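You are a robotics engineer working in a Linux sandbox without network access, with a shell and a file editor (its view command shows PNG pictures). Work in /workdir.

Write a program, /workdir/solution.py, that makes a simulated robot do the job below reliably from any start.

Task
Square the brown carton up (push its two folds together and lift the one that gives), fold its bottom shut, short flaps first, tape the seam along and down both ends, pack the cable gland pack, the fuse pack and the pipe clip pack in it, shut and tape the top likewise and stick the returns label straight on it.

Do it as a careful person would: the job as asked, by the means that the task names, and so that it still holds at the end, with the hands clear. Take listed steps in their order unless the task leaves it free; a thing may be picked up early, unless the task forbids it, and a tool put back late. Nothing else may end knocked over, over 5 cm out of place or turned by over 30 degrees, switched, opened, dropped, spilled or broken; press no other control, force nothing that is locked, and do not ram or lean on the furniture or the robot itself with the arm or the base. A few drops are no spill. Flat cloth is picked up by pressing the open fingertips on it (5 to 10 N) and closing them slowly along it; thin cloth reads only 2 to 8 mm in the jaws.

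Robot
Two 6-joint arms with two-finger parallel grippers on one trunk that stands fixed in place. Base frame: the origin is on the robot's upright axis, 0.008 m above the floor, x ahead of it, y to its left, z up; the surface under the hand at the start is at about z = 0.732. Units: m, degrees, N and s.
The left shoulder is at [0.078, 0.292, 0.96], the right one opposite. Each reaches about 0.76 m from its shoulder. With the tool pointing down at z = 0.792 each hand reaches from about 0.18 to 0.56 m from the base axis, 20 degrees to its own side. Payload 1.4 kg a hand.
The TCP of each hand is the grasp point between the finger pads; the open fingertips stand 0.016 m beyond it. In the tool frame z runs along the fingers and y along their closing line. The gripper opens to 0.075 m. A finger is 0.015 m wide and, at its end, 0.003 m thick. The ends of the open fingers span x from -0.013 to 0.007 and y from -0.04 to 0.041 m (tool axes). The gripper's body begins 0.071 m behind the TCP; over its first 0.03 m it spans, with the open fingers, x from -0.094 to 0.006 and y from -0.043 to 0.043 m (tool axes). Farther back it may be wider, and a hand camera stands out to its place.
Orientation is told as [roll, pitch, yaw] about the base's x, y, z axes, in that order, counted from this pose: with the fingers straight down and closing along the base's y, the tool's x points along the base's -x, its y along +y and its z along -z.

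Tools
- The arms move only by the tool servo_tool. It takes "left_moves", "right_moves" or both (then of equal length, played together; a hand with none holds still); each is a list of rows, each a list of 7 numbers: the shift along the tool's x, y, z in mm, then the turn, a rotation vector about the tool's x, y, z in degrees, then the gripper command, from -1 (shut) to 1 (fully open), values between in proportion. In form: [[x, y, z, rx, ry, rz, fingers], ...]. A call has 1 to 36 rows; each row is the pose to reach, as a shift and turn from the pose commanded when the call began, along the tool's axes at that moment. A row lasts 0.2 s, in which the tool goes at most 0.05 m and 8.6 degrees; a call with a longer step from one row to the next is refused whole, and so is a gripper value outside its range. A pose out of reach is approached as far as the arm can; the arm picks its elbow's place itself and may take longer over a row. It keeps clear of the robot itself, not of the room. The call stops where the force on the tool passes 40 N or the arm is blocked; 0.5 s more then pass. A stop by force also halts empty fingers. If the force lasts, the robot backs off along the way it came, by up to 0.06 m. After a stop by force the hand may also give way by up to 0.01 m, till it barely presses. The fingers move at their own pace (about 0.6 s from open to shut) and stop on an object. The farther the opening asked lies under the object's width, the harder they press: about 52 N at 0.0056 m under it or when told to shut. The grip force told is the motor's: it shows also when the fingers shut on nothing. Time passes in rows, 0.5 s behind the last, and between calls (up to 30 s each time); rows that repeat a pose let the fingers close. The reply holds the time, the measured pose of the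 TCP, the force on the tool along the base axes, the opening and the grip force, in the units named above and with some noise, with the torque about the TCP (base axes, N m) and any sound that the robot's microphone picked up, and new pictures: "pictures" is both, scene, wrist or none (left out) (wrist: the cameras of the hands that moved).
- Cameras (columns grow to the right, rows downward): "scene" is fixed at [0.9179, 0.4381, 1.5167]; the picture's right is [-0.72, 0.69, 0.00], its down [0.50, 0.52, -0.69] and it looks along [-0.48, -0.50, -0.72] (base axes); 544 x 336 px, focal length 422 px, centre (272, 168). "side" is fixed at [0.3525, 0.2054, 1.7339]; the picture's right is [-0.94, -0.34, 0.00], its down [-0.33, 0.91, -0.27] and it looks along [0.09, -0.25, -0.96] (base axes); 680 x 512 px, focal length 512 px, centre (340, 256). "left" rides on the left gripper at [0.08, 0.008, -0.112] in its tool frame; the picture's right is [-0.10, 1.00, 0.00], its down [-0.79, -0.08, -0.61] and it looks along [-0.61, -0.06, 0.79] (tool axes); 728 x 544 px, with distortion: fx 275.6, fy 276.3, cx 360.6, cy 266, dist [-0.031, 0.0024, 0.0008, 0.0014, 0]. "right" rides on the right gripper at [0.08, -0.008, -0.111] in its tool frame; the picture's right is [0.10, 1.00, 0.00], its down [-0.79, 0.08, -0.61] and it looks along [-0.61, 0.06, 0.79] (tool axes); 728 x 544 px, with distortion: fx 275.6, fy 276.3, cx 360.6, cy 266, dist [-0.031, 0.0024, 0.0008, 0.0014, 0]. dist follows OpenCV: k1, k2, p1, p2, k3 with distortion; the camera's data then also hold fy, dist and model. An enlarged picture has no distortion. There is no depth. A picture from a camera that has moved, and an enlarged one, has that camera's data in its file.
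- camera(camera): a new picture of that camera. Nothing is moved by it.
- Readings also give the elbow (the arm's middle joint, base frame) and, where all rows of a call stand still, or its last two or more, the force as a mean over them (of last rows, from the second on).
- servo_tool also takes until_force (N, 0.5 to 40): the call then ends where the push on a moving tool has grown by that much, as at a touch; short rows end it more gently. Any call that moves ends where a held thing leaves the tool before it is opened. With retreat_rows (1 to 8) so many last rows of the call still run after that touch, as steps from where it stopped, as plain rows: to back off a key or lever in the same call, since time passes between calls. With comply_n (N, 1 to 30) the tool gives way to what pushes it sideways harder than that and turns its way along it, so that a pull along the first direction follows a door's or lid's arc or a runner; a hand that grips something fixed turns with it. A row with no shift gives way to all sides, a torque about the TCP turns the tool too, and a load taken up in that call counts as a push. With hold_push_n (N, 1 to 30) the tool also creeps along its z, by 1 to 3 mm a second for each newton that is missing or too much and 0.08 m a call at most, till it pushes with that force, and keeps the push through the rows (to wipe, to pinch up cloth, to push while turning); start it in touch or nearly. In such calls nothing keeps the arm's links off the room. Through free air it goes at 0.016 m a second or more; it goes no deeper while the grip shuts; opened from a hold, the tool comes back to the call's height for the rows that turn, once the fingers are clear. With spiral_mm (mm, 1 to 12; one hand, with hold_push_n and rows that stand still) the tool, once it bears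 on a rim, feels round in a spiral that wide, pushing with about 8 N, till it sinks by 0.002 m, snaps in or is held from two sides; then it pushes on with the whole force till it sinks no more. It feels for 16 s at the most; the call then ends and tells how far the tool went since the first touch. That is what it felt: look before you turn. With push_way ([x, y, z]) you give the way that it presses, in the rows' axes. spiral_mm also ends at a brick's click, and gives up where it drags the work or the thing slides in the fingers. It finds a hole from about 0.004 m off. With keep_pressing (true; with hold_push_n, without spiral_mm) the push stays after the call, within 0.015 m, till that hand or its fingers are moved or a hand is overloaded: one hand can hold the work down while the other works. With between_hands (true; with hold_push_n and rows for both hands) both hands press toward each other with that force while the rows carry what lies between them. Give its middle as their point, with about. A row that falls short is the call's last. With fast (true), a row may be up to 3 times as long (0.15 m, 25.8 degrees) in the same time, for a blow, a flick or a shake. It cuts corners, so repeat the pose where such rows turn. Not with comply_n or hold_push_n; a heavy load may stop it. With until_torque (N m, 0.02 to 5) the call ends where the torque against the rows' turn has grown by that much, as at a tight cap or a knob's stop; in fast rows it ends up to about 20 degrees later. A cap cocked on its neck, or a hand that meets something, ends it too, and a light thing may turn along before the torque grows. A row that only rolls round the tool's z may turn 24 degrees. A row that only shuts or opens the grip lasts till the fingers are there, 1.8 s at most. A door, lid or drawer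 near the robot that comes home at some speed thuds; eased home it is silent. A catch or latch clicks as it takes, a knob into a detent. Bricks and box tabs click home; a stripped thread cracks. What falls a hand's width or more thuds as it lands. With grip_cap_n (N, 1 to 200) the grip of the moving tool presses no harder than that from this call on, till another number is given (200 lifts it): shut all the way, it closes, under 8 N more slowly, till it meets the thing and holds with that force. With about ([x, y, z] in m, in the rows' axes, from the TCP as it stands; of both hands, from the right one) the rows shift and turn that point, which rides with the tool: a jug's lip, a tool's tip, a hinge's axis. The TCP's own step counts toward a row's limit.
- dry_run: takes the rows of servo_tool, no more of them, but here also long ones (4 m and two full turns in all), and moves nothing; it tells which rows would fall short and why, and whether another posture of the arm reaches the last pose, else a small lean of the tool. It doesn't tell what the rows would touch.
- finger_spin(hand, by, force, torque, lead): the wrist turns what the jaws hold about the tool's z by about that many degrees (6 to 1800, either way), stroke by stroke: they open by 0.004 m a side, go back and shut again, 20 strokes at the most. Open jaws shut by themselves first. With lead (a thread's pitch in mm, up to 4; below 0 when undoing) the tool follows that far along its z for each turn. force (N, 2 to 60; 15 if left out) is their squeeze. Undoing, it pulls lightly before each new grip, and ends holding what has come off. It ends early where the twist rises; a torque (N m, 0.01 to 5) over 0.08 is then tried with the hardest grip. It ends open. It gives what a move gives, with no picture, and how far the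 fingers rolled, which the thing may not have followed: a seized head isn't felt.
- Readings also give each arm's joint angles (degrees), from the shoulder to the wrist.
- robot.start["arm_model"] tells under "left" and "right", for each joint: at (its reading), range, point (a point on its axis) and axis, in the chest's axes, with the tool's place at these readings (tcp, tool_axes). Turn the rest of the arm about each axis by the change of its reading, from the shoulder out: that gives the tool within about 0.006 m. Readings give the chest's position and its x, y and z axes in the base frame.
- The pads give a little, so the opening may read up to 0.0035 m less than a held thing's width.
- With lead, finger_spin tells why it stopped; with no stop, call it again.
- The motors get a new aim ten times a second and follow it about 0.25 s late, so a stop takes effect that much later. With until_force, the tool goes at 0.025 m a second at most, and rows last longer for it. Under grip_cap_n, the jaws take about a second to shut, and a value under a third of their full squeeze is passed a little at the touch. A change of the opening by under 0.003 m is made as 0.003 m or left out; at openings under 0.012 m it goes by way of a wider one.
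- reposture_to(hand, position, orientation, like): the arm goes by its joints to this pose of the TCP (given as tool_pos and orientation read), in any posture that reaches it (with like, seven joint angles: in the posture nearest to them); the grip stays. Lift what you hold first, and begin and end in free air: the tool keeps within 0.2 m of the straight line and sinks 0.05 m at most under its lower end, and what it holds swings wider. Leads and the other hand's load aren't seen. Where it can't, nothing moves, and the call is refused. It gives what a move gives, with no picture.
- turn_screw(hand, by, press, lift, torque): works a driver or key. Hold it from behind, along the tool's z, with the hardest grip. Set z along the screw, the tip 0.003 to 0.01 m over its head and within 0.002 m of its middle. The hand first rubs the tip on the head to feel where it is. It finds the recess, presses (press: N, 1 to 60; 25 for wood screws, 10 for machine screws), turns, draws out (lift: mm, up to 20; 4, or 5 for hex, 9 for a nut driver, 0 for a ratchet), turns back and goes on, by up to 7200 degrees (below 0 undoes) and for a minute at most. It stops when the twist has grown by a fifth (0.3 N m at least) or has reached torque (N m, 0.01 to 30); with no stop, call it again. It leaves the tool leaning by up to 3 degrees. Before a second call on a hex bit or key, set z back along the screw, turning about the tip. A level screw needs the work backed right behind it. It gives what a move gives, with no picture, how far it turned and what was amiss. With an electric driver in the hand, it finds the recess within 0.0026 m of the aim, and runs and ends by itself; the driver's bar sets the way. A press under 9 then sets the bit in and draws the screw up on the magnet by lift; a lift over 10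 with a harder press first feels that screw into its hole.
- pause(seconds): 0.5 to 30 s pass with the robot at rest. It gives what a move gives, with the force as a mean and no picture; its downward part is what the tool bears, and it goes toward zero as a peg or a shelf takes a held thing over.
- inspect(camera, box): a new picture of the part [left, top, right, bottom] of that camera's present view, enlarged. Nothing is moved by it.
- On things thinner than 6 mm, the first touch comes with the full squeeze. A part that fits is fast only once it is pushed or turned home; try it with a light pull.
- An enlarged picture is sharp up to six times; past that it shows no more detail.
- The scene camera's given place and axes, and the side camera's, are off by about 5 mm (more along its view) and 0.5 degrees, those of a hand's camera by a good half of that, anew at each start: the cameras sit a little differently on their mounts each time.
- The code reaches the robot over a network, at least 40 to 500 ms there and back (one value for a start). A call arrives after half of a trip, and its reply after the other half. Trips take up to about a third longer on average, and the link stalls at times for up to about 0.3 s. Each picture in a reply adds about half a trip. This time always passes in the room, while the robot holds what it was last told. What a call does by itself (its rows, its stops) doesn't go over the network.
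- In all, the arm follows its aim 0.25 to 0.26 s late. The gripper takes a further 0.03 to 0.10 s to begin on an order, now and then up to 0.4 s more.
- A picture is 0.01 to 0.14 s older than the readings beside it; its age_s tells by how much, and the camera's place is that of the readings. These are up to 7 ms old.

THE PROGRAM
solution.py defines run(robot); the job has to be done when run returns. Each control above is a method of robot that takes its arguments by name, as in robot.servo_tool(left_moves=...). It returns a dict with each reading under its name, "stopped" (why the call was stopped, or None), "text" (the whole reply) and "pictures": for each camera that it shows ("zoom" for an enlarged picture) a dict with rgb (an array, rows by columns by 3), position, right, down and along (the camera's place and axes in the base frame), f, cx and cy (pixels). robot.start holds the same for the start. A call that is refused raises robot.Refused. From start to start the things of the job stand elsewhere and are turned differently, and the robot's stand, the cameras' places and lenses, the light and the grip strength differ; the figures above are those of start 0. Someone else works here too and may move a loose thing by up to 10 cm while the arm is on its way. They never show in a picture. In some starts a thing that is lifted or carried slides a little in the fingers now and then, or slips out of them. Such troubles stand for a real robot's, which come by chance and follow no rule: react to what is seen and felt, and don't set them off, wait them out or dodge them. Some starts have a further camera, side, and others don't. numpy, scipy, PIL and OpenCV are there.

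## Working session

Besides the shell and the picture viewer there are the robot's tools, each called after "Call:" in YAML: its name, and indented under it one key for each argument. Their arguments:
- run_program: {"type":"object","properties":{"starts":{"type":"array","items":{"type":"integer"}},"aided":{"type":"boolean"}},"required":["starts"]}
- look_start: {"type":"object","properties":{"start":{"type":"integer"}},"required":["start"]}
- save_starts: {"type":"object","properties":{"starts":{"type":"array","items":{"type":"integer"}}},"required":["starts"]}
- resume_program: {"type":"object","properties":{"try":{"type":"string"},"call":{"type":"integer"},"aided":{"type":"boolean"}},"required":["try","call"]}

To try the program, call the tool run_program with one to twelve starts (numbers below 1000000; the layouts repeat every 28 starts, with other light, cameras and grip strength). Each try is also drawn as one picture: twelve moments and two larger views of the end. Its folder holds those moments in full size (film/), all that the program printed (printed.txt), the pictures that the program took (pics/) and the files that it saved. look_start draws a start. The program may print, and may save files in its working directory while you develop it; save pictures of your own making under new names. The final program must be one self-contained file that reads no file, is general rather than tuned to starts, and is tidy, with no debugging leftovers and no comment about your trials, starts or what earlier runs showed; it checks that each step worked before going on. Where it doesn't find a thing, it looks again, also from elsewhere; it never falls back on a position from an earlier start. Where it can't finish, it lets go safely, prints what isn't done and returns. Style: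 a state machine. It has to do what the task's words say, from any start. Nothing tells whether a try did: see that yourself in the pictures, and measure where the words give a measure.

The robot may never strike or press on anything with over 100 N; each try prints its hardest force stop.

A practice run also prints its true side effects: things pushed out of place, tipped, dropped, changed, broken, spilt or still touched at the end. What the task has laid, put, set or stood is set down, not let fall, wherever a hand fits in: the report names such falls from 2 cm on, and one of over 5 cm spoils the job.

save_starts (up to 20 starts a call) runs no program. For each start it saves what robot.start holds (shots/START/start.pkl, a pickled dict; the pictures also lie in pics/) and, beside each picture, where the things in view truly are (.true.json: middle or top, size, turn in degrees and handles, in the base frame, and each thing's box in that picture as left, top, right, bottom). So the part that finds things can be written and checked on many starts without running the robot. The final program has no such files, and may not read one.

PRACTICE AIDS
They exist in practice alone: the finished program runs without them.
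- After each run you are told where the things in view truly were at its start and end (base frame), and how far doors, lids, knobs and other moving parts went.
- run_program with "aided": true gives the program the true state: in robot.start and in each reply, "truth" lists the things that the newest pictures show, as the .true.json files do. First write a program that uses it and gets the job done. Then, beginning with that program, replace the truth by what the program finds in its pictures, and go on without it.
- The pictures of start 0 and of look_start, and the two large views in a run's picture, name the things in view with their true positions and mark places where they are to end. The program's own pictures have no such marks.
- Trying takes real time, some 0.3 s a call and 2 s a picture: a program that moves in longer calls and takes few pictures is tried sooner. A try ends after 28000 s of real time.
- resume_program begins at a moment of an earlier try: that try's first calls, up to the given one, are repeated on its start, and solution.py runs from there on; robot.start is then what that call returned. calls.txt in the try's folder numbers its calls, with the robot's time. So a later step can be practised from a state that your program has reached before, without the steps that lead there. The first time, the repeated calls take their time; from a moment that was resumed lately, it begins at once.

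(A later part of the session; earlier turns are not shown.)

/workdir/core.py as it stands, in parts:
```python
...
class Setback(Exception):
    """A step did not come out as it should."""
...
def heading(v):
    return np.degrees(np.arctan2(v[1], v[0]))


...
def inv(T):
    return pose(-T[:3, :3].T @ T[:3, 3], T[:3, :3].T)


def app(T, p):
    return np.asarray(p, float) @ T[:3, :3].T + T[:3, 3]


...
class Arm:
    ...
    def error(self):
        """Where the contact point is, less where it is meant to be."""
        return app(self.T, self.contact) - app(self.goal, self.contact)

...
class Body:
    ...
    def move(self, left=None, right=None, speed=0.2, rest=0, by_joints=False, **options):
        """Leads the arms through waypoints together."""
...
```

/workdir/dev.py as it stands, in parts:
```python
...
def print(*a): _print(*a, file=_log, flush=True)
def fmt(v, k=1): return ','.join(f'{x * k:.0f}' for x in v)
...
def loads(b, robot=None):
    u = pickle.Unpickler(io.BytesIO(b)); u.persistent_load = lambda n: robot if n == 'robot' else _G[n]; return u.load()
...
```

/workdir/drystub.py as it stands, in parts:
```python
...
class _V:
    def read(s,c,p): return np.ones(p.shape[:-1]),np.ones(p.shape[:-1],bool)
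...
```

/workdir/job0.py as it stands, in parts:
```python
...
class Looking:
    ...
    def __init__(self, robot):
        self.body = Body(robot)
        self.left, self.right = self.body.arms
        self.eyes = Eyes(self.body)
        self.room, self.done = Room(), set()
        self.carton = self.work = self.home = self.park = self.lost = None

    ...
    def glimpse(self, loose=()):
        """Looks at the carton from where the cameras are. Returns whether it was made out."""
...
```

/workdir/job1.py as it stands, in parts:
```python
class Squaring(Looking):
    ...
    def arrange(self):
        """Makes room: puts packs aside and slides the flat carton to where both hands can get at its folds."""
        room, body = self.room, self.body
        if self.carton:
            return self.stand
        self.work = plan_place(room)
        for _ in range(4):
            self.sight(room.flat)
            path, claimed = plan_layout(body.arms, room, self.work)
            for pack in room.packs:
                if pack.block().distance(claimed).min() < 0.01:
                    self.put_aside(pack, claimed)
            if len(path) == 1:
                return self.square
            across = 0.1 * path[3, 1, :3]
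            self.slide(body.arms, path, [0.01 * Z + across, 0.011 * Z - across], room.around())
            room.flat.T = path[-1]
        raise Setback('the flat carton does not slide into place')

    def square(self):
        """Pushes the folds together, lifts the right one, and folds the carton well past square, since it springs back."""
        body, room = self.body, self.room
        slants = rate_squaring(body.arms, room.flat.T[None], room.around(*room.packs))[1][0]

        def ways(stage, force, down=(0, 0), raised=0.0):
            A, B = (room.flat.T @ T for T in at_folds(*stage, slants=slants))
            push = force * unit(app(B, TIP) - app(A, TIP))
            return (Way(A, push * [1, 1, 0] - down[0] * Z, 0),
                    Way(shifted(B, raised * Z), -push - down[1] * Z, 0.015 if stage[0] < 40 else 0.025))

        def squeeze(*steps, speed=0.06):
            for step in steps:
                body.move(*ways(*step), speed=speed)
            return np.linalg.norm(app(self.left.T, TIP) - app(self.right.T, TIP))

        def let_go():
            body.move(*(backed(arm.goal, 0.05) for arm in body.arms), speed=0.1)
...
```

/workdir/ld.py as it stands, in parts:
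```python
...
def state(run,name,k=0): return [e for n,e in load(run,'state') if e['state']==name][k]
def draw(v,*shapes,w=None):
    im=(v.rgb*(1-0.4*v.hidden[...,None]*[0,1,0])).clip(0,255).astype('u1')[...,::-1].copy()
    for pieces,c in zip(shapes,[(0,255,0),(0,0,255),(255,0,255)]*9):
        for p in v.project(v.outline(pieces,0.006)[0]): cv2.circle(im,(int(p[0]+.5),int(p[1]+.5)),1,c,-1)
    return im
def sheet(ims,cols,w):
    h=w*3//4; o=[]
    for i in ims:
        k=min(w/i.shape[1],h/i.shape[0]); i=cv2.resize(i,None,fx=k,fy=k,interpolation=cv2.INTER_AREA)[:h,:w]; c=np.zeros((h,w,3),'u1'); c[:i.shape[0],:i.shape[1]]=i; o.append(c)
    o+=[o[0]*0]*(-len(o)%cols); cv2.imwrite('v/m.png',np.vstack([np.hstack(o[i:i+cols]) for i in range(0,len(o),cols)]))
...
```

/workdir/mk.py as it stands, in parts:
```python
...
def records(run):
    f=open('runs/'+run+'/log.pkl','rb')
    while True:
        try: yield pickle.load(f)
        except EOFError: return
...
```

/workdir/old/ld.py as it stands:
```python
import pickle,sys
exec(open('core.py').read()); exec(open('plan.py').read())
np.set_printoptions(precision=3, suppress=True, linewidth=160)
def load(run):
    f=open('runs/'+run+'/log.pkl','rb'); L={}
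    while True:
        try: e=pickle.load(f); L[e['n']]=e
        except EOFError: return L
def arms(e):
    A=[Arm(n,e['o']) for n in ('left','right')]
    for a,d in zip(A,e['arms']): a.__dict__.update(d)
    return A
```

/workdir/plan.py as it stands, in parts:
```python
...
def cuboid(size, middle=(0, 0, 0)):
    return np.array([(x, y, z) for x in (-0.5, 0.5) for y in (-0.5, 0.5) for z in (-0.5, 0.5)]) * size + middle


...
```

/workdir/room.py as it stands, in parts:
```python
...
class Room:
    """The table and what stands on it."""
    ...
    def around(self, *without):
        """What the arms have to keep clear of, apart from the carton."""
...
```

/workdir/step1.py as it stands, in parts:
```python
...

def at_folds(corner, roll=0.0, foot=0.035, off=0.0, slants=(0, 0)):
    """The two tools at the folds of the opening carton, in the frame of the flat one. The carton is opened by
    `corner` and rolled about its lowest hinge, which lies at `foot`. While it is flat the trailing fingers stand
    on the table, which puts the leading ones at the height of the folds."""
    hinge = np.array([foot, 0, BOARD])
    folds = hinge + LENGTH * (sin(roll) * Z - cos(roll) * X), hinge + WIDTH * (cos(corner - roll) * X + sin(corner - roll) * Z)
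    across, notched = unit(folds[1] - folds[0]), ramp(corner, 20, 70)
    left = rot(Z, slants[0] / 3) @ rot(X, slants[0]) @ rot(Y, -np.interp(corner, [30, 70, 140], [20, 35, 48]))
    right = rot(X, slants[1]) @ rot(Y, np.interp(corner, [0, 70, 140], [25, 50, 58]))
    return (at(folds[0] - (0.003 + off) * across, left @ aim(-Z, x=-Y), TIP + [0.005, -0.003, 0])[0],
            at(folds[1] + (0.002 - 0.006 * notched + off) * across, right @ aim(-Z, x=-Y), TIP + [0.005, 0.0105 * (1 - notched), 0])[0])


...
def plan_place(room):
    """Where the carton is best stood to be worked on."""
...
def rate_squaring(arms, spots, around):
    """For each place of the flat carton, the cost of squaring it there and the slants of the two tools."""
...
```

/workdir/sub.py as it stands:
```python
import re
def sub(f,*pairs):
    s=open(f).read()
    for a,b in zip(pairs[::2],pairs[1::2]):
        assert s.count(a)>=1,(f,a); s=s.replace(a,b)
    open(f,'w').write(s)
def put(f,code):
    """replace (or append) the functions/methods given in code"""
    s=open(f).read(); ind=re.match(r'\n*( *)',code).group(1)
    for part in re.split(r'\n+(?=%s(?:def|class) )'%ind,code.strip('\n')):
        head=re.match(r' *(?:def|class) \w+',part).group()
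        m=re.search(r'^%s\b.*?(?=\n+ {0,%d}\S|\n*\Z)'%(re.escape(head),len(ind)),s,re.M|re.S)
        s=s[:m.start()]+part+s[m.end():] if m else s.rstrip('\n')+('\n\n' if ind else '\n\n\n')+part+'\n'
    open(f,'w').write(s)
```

```bash
cd /workdir && cat > e.py <<'EOF'
from sub import *
sub('step1.py','off=0.0, slants=(0, 0)):','off=0.0, slants=(0, 0), gap=0.011):','0.0105 * (1 - notched)','(0.003 + gap / 2) * (1 - notched)')
sub('job1.py','''        if self.carton:
            return self.stand
        self.work = plan_place(room)
''','''        if self.carton and self.glimpse():
            return self.stand
        self.carton, self.work = None, plan_place(room)
''','''        slants = rate_squaring(body.arms, room.flat.T[None], room.around(*room.packs))[1][0]
''','''        slants, gap = rate_squaring(body.arms, room.flat.T[None], room.around(*room.packs))[1][0], next(self.fold_gaps)
''','slants=slants))','slants=slants, gap=gap))','0.015 if stage[0] < 40 else 0.025','np.interp(stage[0], [20, 45], [gap, 0.025])',
'''                body.move(*ways(*step), speed=speed)
''','''                body.move(*ways(*step), speed=speed)
                if max(np.linalg.norm(arm.error()) for arm in body.arms) > 0.045:
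                    raise Setback('a finger has slipped off its fold')
''','''since it springs back."""
        body, room = self.body, self.room
        slants''','''since it springs back.
        With each attempt the right finger meets its fold at another height."""
        body, room = self.body, self.room
        slants''')
sub('job0.py','self.room, self.done = Room(), set()','self.room, self.done, self.fold_gaps = Room(), set(), cycle((0.011, 0.007, 0.014))')
EOF
python3 e.py; grep -h " squeeze " runs/09[34]*/log.txt runs/104_start{65,67,69,70,72}/log.txt | python3 -c "
import sys,re,numpy as np
print(np.sort([max(np.linalg.norm(eval(e)) for e in re.findall(r' e (\S+)',l)) for l in sys.stdin])[-10:])"; cat see.py; cat lay2.py
```

```text
[27.45906044 27.65863337 27.67670501 28.03569154 28.47806173 29.74894956
 30.         30.7408523  32.14031736 33.36165464]


# ---------------------------------------------------------------- pictures

SHELF = np.array([(x, y, 0.87, 0.03) for x in (0.0, 0.04, 0.08) for y in np.linspace(-0.38, 0.38, 22)])
TABLE_COLOUR, CARD_COLOUR = np.array([63.0, 60, 55]), np.array([185.0, 150, 108])


def grid(low, high, step, z):
    x, y = np.meshgrid(*(np.arange(a, b + step / 2, step) for a, b in zip(low[:2], high[:2])))
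    return np.stack([x, y, np.full(x.shape, z)], -1)


def ramp(value, low, high):
    return np.clip((value - low) / (high - low), 0, 1)


def sample(image, px, outside=0):
    px = np.asarray(px, np.float32)
    return cv2.remap(image, px[..., 0], px[..., 1], cv2.INTER_LINEAR, borderValue=outside)


class View:
    """A picture without distortion and colour cast, the pose of its camera, and which parts are hidden."""

    def __init__(self, picture, gains=(1, 1, 1), tint=0):
        self.f = np.array([picture['f'], picture.get('fy', picture['f'])])
        self.centre = np.array([picture['cx'], picture['cy']]) - 0.5
        self.T = pose(picture['position'], aim(picture['along'], x=picture['right']))
        rgb = np.asarray(picture['rgb'], np.float32)
        if picture.get('dist') is not None:
            K = np.eye(3)
            K[:2] = np.column_stack([np.diag(self.f), self.centre])
            rgb = cv2.undistort(rgb + 1, K, np.array(picture['dist'], float)) - 1
        self.hidden = cv2.dilate(np.uint8(rgb.max(-1) < 0), np.ones((5, 5)))
        self.gains, self.tint = np.float32(gains), tint
        self.rgb = cv2.GaussianBlur(rgb.clip(0), (0, 0), 0.7) * self.gains
        self.colours = {}

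    def balance(self, card=None):
        """Evens out brightness and colour cast, by the table or better by a patch of the carton. Returns
        the gains that do it and how brown the table looks then."""
        table = self.rgb[self.mask([cuboid((0.5, 1.0, 0), (0.55, 0, 0.74))]) > self.hidden]
        patch = self.rgb[self.mask([] if card is None else [card]) > self.hidden]
        if len(table) > 500:
            table = table[table.sum(1).argsort()[len(table) // 6:len(table) // 2]].mean(0)
            gains = CARD_COLOUR / np.median(patch, 0) if len(patch) > 100 else np.sqrt(TABLE_COLOUR / table)
            gains = np.float32(gains * TABLE_COLOUR.sum() / (gains @ table))
            self.gains, self.tint = self.gains * gains, max(0, (gains * table) @ [1, 0, -1])
            self.rgb, self.colours = self.rgb * gains, {}
        return self.gains, self.tint

    def hide(self, balls):
        p = app(inv(self.T), balls[:, :3])
        sizes = self.f[0] * balls[:, 3] * np.linalg.norm(p, axis=1) ** 0.5 / p[:, 2].clip(0.01) ** 1.5
        for px, size, depth, radius in zip(self.project(balls[:, :3]), sizes, p[:, 2], balls[:, 3]):
            if depth > 1.5 * radius:
                cv2.circle(self.hidden, (int(px[0]), int(px[1])), int(size) + 1, 1, -1)

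    def colour(self, name):
        """How much each pixel is of a colour, from 0 to 1. The white label of a pack counts with its colour."""
        if name not in self.colours:
            r, g, b = np.moveaxis(np.log(self.rgb + 6), -1, 0)
            warm, dull = r - g, g - b
            strong = ramp(np.ptp(self.rgb, axis=-1), 12, 24)
            red = ramp(warm, 0.35, 0.6) * ramp(warm - dull, 0.1, 0.3)
            yellow = ramp(dull - 2 * warm.clip(0), 0.12, 0.3) * ramp(dull, 0.25, 0.4) * ramp(warm, -0.2, -0.1)
            like = {'red': lambda: strong * red,
                    'yellow': lambda: strong * yellow,
                    'green': lambda: strong * ramp(-warm, 0.15, 0.35) * ramp(dull, 0, 0.12),
                    'blue': lambda: strong * ramp(b - r, 0.3, 0.55) * ramp(-dull, 0.05, 0.15),
                    'brown': lambda: (ramp(self.rgb[..., 0] - self.rgb[..., 2] - self.tint, 6, 20) * (1 - red) * (1 - yellow)
                                      * ramp(r - b, 0.26, 0.4) * ramp(warm, 0.02, 0.1)),
                    'orange': lambda: strong * ramp(r - b, 0.2, 1.4),
                    'white': lambda: ramp(self.rgb.min(-1), 120, 180) * (1 - ramp(np.abs(r - b), 0.15, 0.3)),
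                    'light': lambda: g / 6}[name]().astype(np.float32)
            if name in ('red', 'yellow', 'green'):
                patches = cv2.morphologyEx(np.uint8(like > 0.5), cv2.MORPH_CLOSE, np.ones((5, 5)))
                filled = np.zeros_like(like)
                for patch in cv2.findContours(patches, cv2.RETR_EXTERNAL, cv2.CHAIN_APPROX_SIMPLE)[0]:
                    cv2.fillConvexPoly(filled, cv2.convexHull(patch), 1)
                like = np.maximum(like, filled * ramp(self.rgb.min(-1), 70, 100))
            self.colours[name] = like
        return self.colours[name]

    def read(self, colour, points):
        """How much of a colour shows at rows of points, and which of them are in sight."""
        px = self.project(points)
        seen = sample(self.hidden, px, 1) == 0
        return sample(self.colour(colour), px) * seen, seen

    def project(self, points):
        p = app(inv(self.T), points)
        return (p[..., :2] / np.maximum(p[..., 2:], 0.002) * self.f + self.centre).clip(-20000, 20000)

    def rays(self, px):
        """The directions, in the camera's axes, in which it sees pixels."""
        xy = (px - self.centre) / self.f
        return np.concatenate([xy, np.ones_like(xy[..., :1])], -1)

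    def mask(self, pieces):
        """Where convex pieces lie in the picture."""
        mask = np.zeros(self.hidden.shape, np.uint8)
        for piece in pieces:
            cv2.fillConvexPoly(mask, cv2.convexHull(self.project(piece).round().astype(np.int32)), 1)
        return mask

    def outline(self, pieces, step):
        """Points on the outline of convex pieces, their outward normals in the picture, and the corners
        they lie between."""
        corners = np.concatenate(pieces)
        px = self.project(corners)
        ahead = app(inv(self.T), corners)[:, 2] > 0.02
        first, found, hulls = 0, [], []
        for piece in pieces:
            hull = first + cv2.convexHull(px[first:first + len(piece)].astype(np.float32), returnPoints=False)[:, 0]
            first += len(piece)
            hulls.append(px[hull])
            for i, j in zip(hull, np.roll(hull, -1)):
                count = round(np.linalg.norm(corners[i] - corners[j]) / step - 0.2) * int(ahead[i] and ahead[j])
                found += [(i, j, (k + 0.5) / count) for k in range(count)]
        i, j, t = np.reshape(found, (-1, 3)).T
        i, j, t = i.astype(int), j.astype(int), t[:, None]

        def outward(a, b):
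            return (b - a)[:, ::-1] * [1, -1] / (np.linalg.norm(b - a, axis=1, keepdims=True) + 1e-9)

        points, normals = corners[i] * (1 - t) + corners[j] * t, outward(px[i], px[j])
        beside = self.project(points) + np.multiply.outer([0.4, 3], normals)
        free = np.ones(len(points), bool)
        for hull in hulls:
            sides = outward(hull, np.roll(hull, -1, 0))
            free &= ((beside @ sides.T - dot(hull, sides)).max(-1) > 0).all(0)
        return points[free], normals[free], np.column_stack([i, j])[free]

    def edges(self, pieces, colour, reach):
        """Looks across the outline for where the thing's colour ends. Returns the rays to these places,
        the corners they belong between, and how many places could be looked at."""
        points, normals, ends = self.outline(pieces, 0.006)
        if not len(points):
            return np.zeros((0, 3)), ends, 0
        px = self.project(points)
        half = int(reach * self.f[0] / np.linalg.norm(points.mean(0) - self.T[:3, 3])) + 6
        lines = px[:, None] + np.arange(-half, half + 1)[:, None] * normals[:, None]
        hidden = sample(self.hidden, lines, 1) > 0
        seen = ~hidden[:, half - 3:half + 4].any(1)
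        drop = cv2.filter2D(sample(self.colour(colour), lines), -1, np.array([[1, 1, 1, 0, -1, -1, -1]]) / 3)
        drop[cv2.dilate(np.uint8(hidden), np.ones((1, 7))) > 0] = 0
        best = 4 + (drop - 0.2 * np.abs(np.linspace(-1, 1, 2 * half + 1)))[:, 4:-4].argmax(1)
        rows = np.arange(len(px))
        near = best[:, None] + np.arange(-2, 3)
        change = np.abs(np.gradient(sample(self.rgb, lines), axis=1)).sum(-1)[rows[:, None], near] ** 4 + 1e-9
        offset = (change * near).sum(1) / change.sum(1) - half
        good = seen & (drop[rows, best] > 0.3)
        return self.rays(px + offset[:, None] * normals)[good], ends[good], seen.sum()


def misses(camera, corners, rays, ends):
    """How far rays from a camera pass by the edges between corners."""
    a, b = np.moveaxis(app(inv(camera), corners)[ends], 1, 0)
    normal = cross(a, b)
    return (dot(normal, rays) / np.linalg.norm(normal, axis=1) / np.linalg.norm(rays, axis=1)
            * np.linalg.norm(a + b, axis=1) / 2)


def fit(views, shape, colour, guess, spread, reaches=(0.016, 0.008, 0.004)):
    """Adjusts the numbers that a shape depends on until its outline lies on what the views show.
    Returns them with the share of the outline that agrees."""
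    x = guess = np.array(guess, float)
    for reach in reaches:
        pieces = shape(x)
        found = [view.edges(pieces, colour, reach) for view in views]

        def off(x):
            corners = np.concatenate(shape(x))
            return np.concatenate([misses(view.T, corners, *seen[:2]) for view, seen in zip(views, found)])

        x = least_squares(lambda x: np.r_[np.arcsinh(off(x) * 6 / reach), (x - guess) / spread], x,
                          x_scale=spread, max_nfev=8).x
    return x, (np.abs(off(x)) < 0.65 * reach).sum() / max(30, sum(seen[2] for seen in found))


def place(x, z):
    return pose((x[0], x[1], z), rot(Z, x[2]))


def search(views, pieces, colour, middle, radius, step, yaws):
    """Tries places round a middle. Returns how well the best of them suits the views, and its x, y and yaw."""
    spots = grid(middle - radius, middle + radius, step, middle[2]).reshape(-1, 1, 3)
    best = (-1, 0, 0, 0)
    for yaw in yaws:
        total, count = np.zeros(len(spots)), np.zeros(len(spots))
        placed = [app(pose(middle, rot(Z, yaw)), piece) for piece in pieces]
        for view in views:
            points, normals, _ = view.outline(placed, 1.2 * step)
            if len(points):
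                across = 0.75 * step * normals @ view.T[:3, :2].T
                (inner, a), (outer, b) = (view.read(colour, points + d + spots - middle) for d in (-across, across))
                total += ((inner - outer) * (a & b)).sum(1)
                count += (a & b).sum(1)
        score = total / np.maximum(count, 0.6 * count.max() + 5)
        best = max(best, (score.max(), *spots[score.argmax(), 0, :2], yaw))
    return best[0], np.array(best[1:])


def patches(views, colour, low, high, z, size, count=3):
    """The places at a height where most views show a patch of a colour and size."""
    spots = grid(np.subtract(low, size), np.add(high, size), 0.01, z)
    amount, seen = np.sum([view.read(colour, spots) for view in views], 0)
    share = amount / np.maximum(seen, 1 + len(views) / 6)
    share = cv2.GaussianBlur(share, (0, 0), 25 * size) - cv2.GaussianBlur(share, (0, 0), 70 * size)
    share[((spots[..., :2] < low) | (spots[..., :2] > high)).any(-1)] = -1
    found, top = [], share.max()
    while len(found) < count and share.max() > max(0.01, 0.5 * top):
        found.append(spots.reshape(-1, 3)[share.argmax()])
        share[np.linalg.norm(spots - found[-1], axis=-1) < 0.8 * size] = -1
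    return found


class Eyes:
    """The cameras, with what is known about their colour cast and how they sit on their mounts."""

    def __init__(self, body):
        self.body = body
        pictures = body.robot.start['pictures']
        self.fixed = {name: dict(pictures[name], rgb=np.shape(pictures[name]['rgb']))
                      for name in ('scene', 'side') if name in pictures}
        self.tones = {name: () for name in pictures}
        self.mounts = {name: pose() for name in pictures}

    def view(self, camera, box=None):
        if box is None:
            picture = self.body.take(self.body.robot.camera(camera=camera))['pictures'][camera]
        else:
            picture = self.body.take(self.body.robot.inspect(camera=camera, box=box))['pictures']['zoom']
        view = View(picture, *self.tones[camera])
        for arm in self.body.arms:
            if arm.name == camera:
                view.T = arm.T @ inv(arm.told) @ view.T
        view.T = view.T @ self.mounts[camera]
        for arm in self.body.arms:
            view.hide(arm.balls(arm.q))
        view.hide(SHELF)
        return view

    def close_up(self, camera, point, radius):
        """An enlarged view of a place from a fixed camera, or None if it lies outside its picture."""
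        data = self.fixed[camera]
        way = np.subtract(point, data['position'])
        scale = data['f'] / (way @ data['along'])
        middle = np.array([data['cx'] + scale * (way @ data['right']), data['cy'] + scale * (way @ data['down'])])
        low, high = (np.clip(middle + s * scale * radius, 0, data['rgb'][1::-1]).astype(int) for s in (-1, 1))
        return self.view(camera, [*low.tolist(), *high.tolist()]) if (high - low > scale * radius).all() else None

    def close_ups(self, point, radius):
        return [view for view in (self.close_up(camera, point, radius) for camera in self.fixed) if view]
exec(open('ld.py').read()); import tr,copy as cp
L=loads(open('lay_old.pkl','rb').read())
def moved(b,D):
    r=loads(dumps(b)); r.edge=D@r.edge
    for t in [r.flat,r.gun,r.label,r.leaflet]+r.packs: t.T=D@t.T
    return r
for s in [v[1] for k in range(28) for v in tr.variants(k) if v[1]>27]:
    b=L[s%28]; D=place(exact(tr.tr(s)),b.z)@inv(b.flat.T); a=heading(D[:,0]); L[s]=r=moved(b,D)
    P=np.array([t.T[:2,3] for t in [r.flat,r.gun,r.label]+r.packs])
    print(s,round(a),fmt(np.linalg.solve(np.eye(2)-D[:2,:2],D[:2,3]) if abs(a)>5 else D[:2,3],1000),'mean',fmt(P.mean(0),100),'edge %.0f/%.0f'%(-100*r.inset([0,0,0]),heading(r.edge[:,0])),'gun',fmt(r.gun.T[:2,3],100),round(heading(r.gun.T[:,0])))
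print(' '.join('%d:%s e%.0f/%.0f'%(s,fmt(np.mean([t.T[:2,3] for t in [r.flat,r.gun,r.label]+r.packs],0),100),-100*r.inset([0,0,0]),heading(r.edge[:,0])) for s,r in L.items() if s<28))
open('lay.pkl','wb').write(dumps(L))
```

```bash
cd /workdir && cat tr.py; cat chk.py | head -20; ./lg 104_69 0 400 - | tr '|' '\n' | grep -i 'gun\|SETB' | cut -c1-140 | head -20; echo; ./lg 104_71 0 400 - | tr '|' '\n' | grep -i 'gun\|SETB' | cut -c1-140 | head; cat > t.py <<'EOF'
exec(open('ld.py').read())
ims=[]
for run in ('104_start69','104_start71'):
    room=state(run,'arrange')['job'].room
    V=[loads(b) for k,n,b in mk.records(run) if k=='view' and n<9]
    print(run,[e['camera'] for e in V],heading(room.edge[:,0]),heading(room.leaflet.T[:,0]),fmt(room.gun.T[:3,3],1000),heading(room.gun.T[:,0]))
    for e in V[:1]+V[-1:]:
        ims.append(draw(e['view'],[app(room.edge,cuboid((0.001,1.2,0.001)))],[app(room.gun.T,p) for p in room.gun.pieces]))
sheet(ims,2,640)
EOF
python3 t.py
```

```text
import json,glob,sys,numpy as np
def tr(s): return {t['name']:t for f in glob.glob(f'shots/{s}/pics/*.true.json') for t in json.load(open(f))['things']}
S=sorted(int(d.split('/')[1]) for d in glob.glob('shots/*'))
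def variants(L):
    V=[]
    for s in S:
        if s%28==L:
            T=tr(s)
            for v in V:
                if all(np.abs(np.subtract(T[k]['centre'],v[0][k]['centre'])[:2]).max()<.01 for k in T if k in v[0] and 'centre' in T[k]): v.append(s); break
            else: V.append([T,s])
    return V
if __name__=='__main__':
  for L in range(28):
    print(L,' '.join('%dx%d:%.0f,%.0f,%.0f'%(v[1],len(v)-1,100*c['centre'][0],100*c['centre'][1],c.get('yaw',0)) for v in variants(L) for c in [v[0].get('brown carton') or v[0]['brown carton left wall']]),end=' | ')
exec(open('ld.py').read())
for run in sys.argv[1:]:
    e=state(run,'lay_out'); j=e['job']; r=j.room; o=[]
    for th in [r.flat,r.gun,r.label]+r.packs:
        try: P=true_pose(th.name,e['truth']); o.append('%s %s %.1f'%(th.name[:5],fmt(th.T[:3,3]-P[:3,3],1000),wrap(heading(th.T[:,0])-heading(P[:,0]),180 if th in r.packs else 360)))
        except KeyError: o.append('gun? '+fmt(th.T[:2,3],1000)+' %.0f'%heading(th.T[:,0]))
    print(run,' | '.join(o),'edge',fmt(r.edge[:2,3],1000),'%.0f'%heading(r.edge[:,0]),'leaf',fmt(r.leaflet.T[:2,3],1000),'%.0f'%heading(r.leaflet.T[:,0]))
 ~ 55 tape gun False 1 share 0.31 False ('178,-554,776', -40.0) 
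 ~ 57 tape gun True 1 share 1.00 ('209,-579', -64) ('178,-554,776', -40.0) 
 = 227 turn_gun 299s wall 89  @404,-59,873 y-46 t90 
 ~ 231 tape gun False 3 share 0.39 False ('178,-554,776', -40.0) 
 ~ 233 tape gun False 1 share 0.00 False ('178,-554,776', -40.0) 
 ~ 235 tape gun True 1 share 0.60 ('210,-579', -64) ('178,-554,776', -40.0) 
 ~ 239 tape gun False 3 share 0.39 False ('178,-554,776', -40.0) 
 ~ 241 tape gun False 1 share 0.00 False ('178,-554,776', -40.0) 
 ~ 243 tape gun True 1 share 0.60 ('211,-580', -56) ('178,-554,776', -40.0) 
 ~ 247 tape gun False 3 share 0.48 False ('178,-554,776', -40.0) 
 ~ 249 tape gun True 1 share 0.83 ('212,-579', -56) ('178,-554,776', -40.0) 
 ~ 253 tape gun False 3 share 0.48 False ('178,-554,776', -40.0) 
 ~ 255 tape gun True 1 share 0.87 ('212,-579', -56) ('178,-554,776', -40.0) 
 ~ 259 tape gun False 3 share 0.45 False ('178,-554,776', -40.0) 
 ~ 261 tape gun True 1 share 0.83 ('212,-580', -55) ('178,-554,776', -40.0) 
 ~ 265 tape gun False 3 share 0.51 False ('178,-554,776', -40.0) 
 ~ 267 tape gun True 1 share 0.83 ('212,-580', -55) ('178,-554,776', -40.0) 
 ~ 271 tape gun False 3 share 0.49 False ('178,-554,776', -40.0) 
 ~ 273 tape gun True 1 share 0.83 ('212,-579', -55) ('178,-554,776', -40.0) 
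 !SETBACK 273 the tape gun cannot be taken ['turn_gun:2041', 'fetch:1713'] 

 ~ 55 tape gun False 1 share 0.21 False ('92,-513,779', -7.0) 
 ~ 57 tape gun False 1 share 0.21 False ('92,-513,779', -7.0) 
 ~ 59 tape gun False 1 share 0.21 False ('92,-513,779', -7.0) 
 ~ 61 tape gun False 1 share 0.21 False ('92,-513,779', -7.0) 
 ~ 63 tape gun False 1 share 0.13 False ('92,-513,779', -7.0) 
 !SETBACK 63 the tape gun is not to be seen ['measure:1628', 'seek:1639'] 
 measure: the tape gun is not to be seen 
 ~ 118 tape gun False 1 share 0.27 False ('92,-513,779', -7.0) 
 ~ 120 tape gun False 1 share 0.27 False ('92,-513,779', -7.0) 
 ~ 122 tape gun False 1 share 0.27 False ('92,-513,779', -7.0) 
104_start69 ['scene', 'right', 'left', 'side', 'scene', 'side'] -34.00000000000001 -119.99999999999999 209,-579,749 -63.90790598697565
104_start71 ['scene', 'right', 'left', 'side', 'scene', 'side'] 0.0 -134.82184588993505 127,-513,750 38.33737649696214
```

View /workdir/v/m.png

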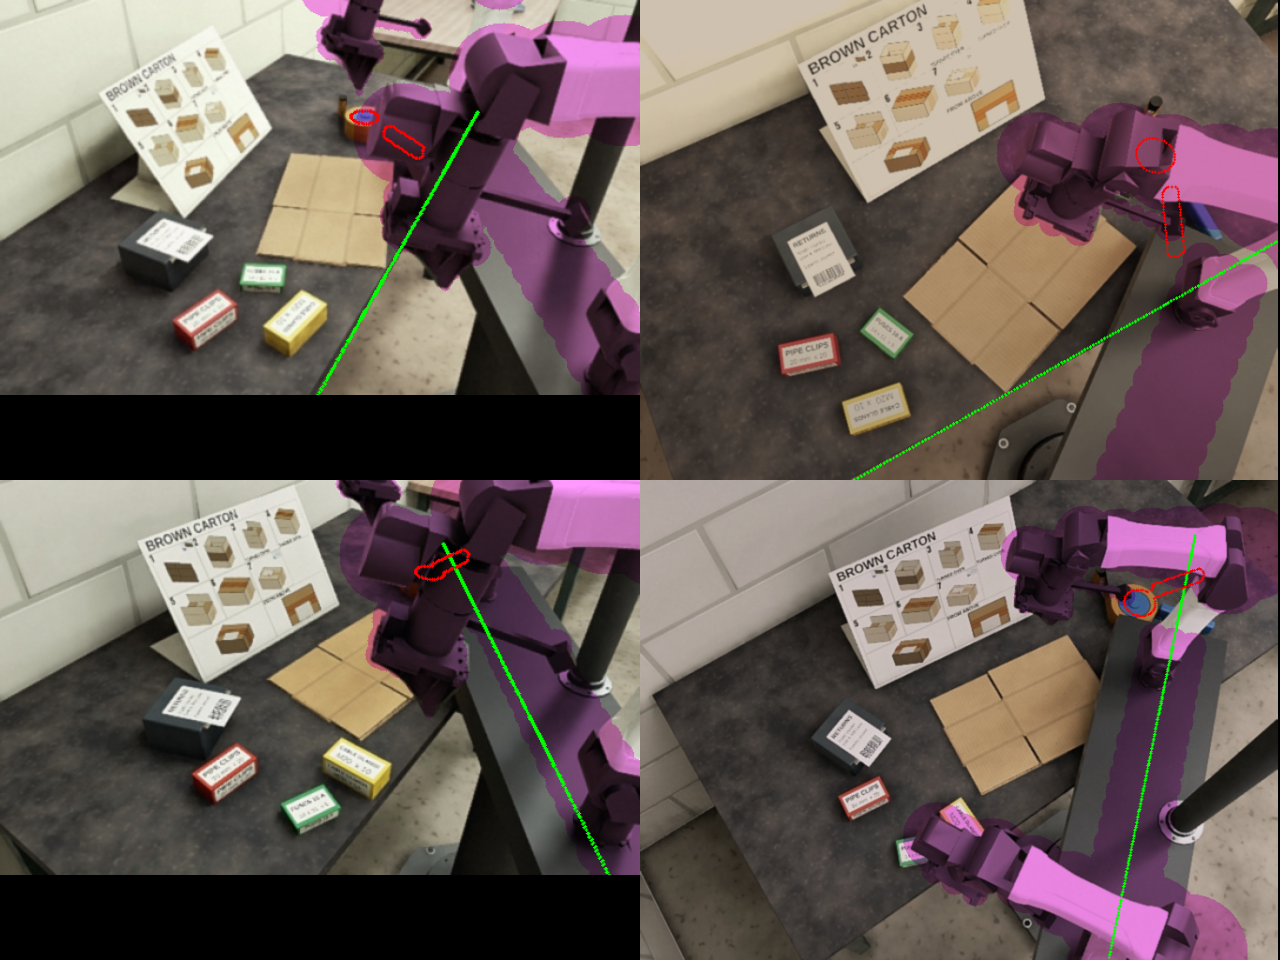

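Call:
save_starts:
  starts: [57,66,69,71]

```text
shots/57: start.pkl, pics/000_scene.true.json, pics/000_right.true.json, pics/000_left.true.json, pics/000_side.true.json
shots/66: start.pkl, pics/000_scene.true.json, pics/000_right.true.json, pics/000_left.true.json, pics/000_side.true.json
shots/69: start.pkl, pics/000_scene.true.json, pics/000_right.true.json, pics/000_left.true.json, pics/000_side.true.json
shots/71: start.pkl, pics/000_scene.true.json, pics/000_right.true.json, pics/000_left.true.json, pics/000_side.true.json
```

```bash
cd /workdir && python3 lay2.py | head -n -1; cat > t.py <<'EOF'
exec(open('ld.py').read())
L=loads(open('lay.pkl','rb').read())
print([round(heading(r.leaflet.T[:,0])+90-heading(r.edge[:,0])) for r in L.values()])
for n in ('leaflet','flat','gun','label'):
    A=np.array([[*getattr(r,n).T[:2,3],heading(getattr(r,n).T[:,0]),*app(inv(r.edge),getattr(r,n).T[:3,3])[:2]] for r in L.values()]); print(n,A.min(0),A.max(0))
A=np.array([[*p.T[:2,3],*app(inv(r.edge),p.T[:3,3])[:2]] for r in L.values() for p in r.packs]); print(A.min(0),A.max(0))
ims=[]
V=[loads(b) for k,n,b in mk.records('104_start71') if k=='view' and (n<9 or n in (55,57))]
for e in V[4:]:
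    v=e['view']; v.hidden*=0
    ims.append(draw(v,[cuboid((0.18,0.84,0.001),(0.05,0,0.86))],[cuboid((0.18,0.84,0.001),(0.05,0,0.8))]))
sheet(ims,2,640)
EOF
python3 t.py
```

```text
57 -45 331,-38 mean 52,-16 edge 25/-46 gun 28,-61 -35
31 0 50,-2 mean 52,-13 edge 32/-2 gun 54,-62 7
[-9, 4, 2, -1, 7, 7, 2, 3, 1, -4, -8, 12, -7, 6, -4, -7, 2, -1, -1, 4, -1, -12, -17, -1, 5, 0, 12, 11, 4, -1, 2, -8, 6, -4, -7, 5, 11]
leaflet [   0.5     -0.439 -141.271    0.365   -0.115] [  0.867   0.175 -74.564   0.544   0.204]
flat [   0.258   -0.314 -139.434    0.098   -0.093] [ 0.602  0.027 -8.304  0.255  0.055]
gun [  0.129  -0.643 -40.228   0.238  -0.472] [ 0.704 -0.317 36.592  0.395 -0.253]
label [   0.495   -0.104 -142.967    0.231    0.193] [  0.78    0.363 -52.      0.431   0.467]
[ 0.222 -0.186  0.042  0.146] [0.721 0.523 0.352 0.607]Traceback (most recent call last):
  File "/workdir/lay2.py", line 8, in <module>
    b=L[s%28]; D=place(exact(tr.tr(s)),b.z)@inv(b.flat.T); a=heading(D[:,0]); L[s]=r=moved(b,D)
                       ~~~~~^^^^^^^^^^
  File "<string>", line 23, in exact
KeyError: 'brown carton'
```

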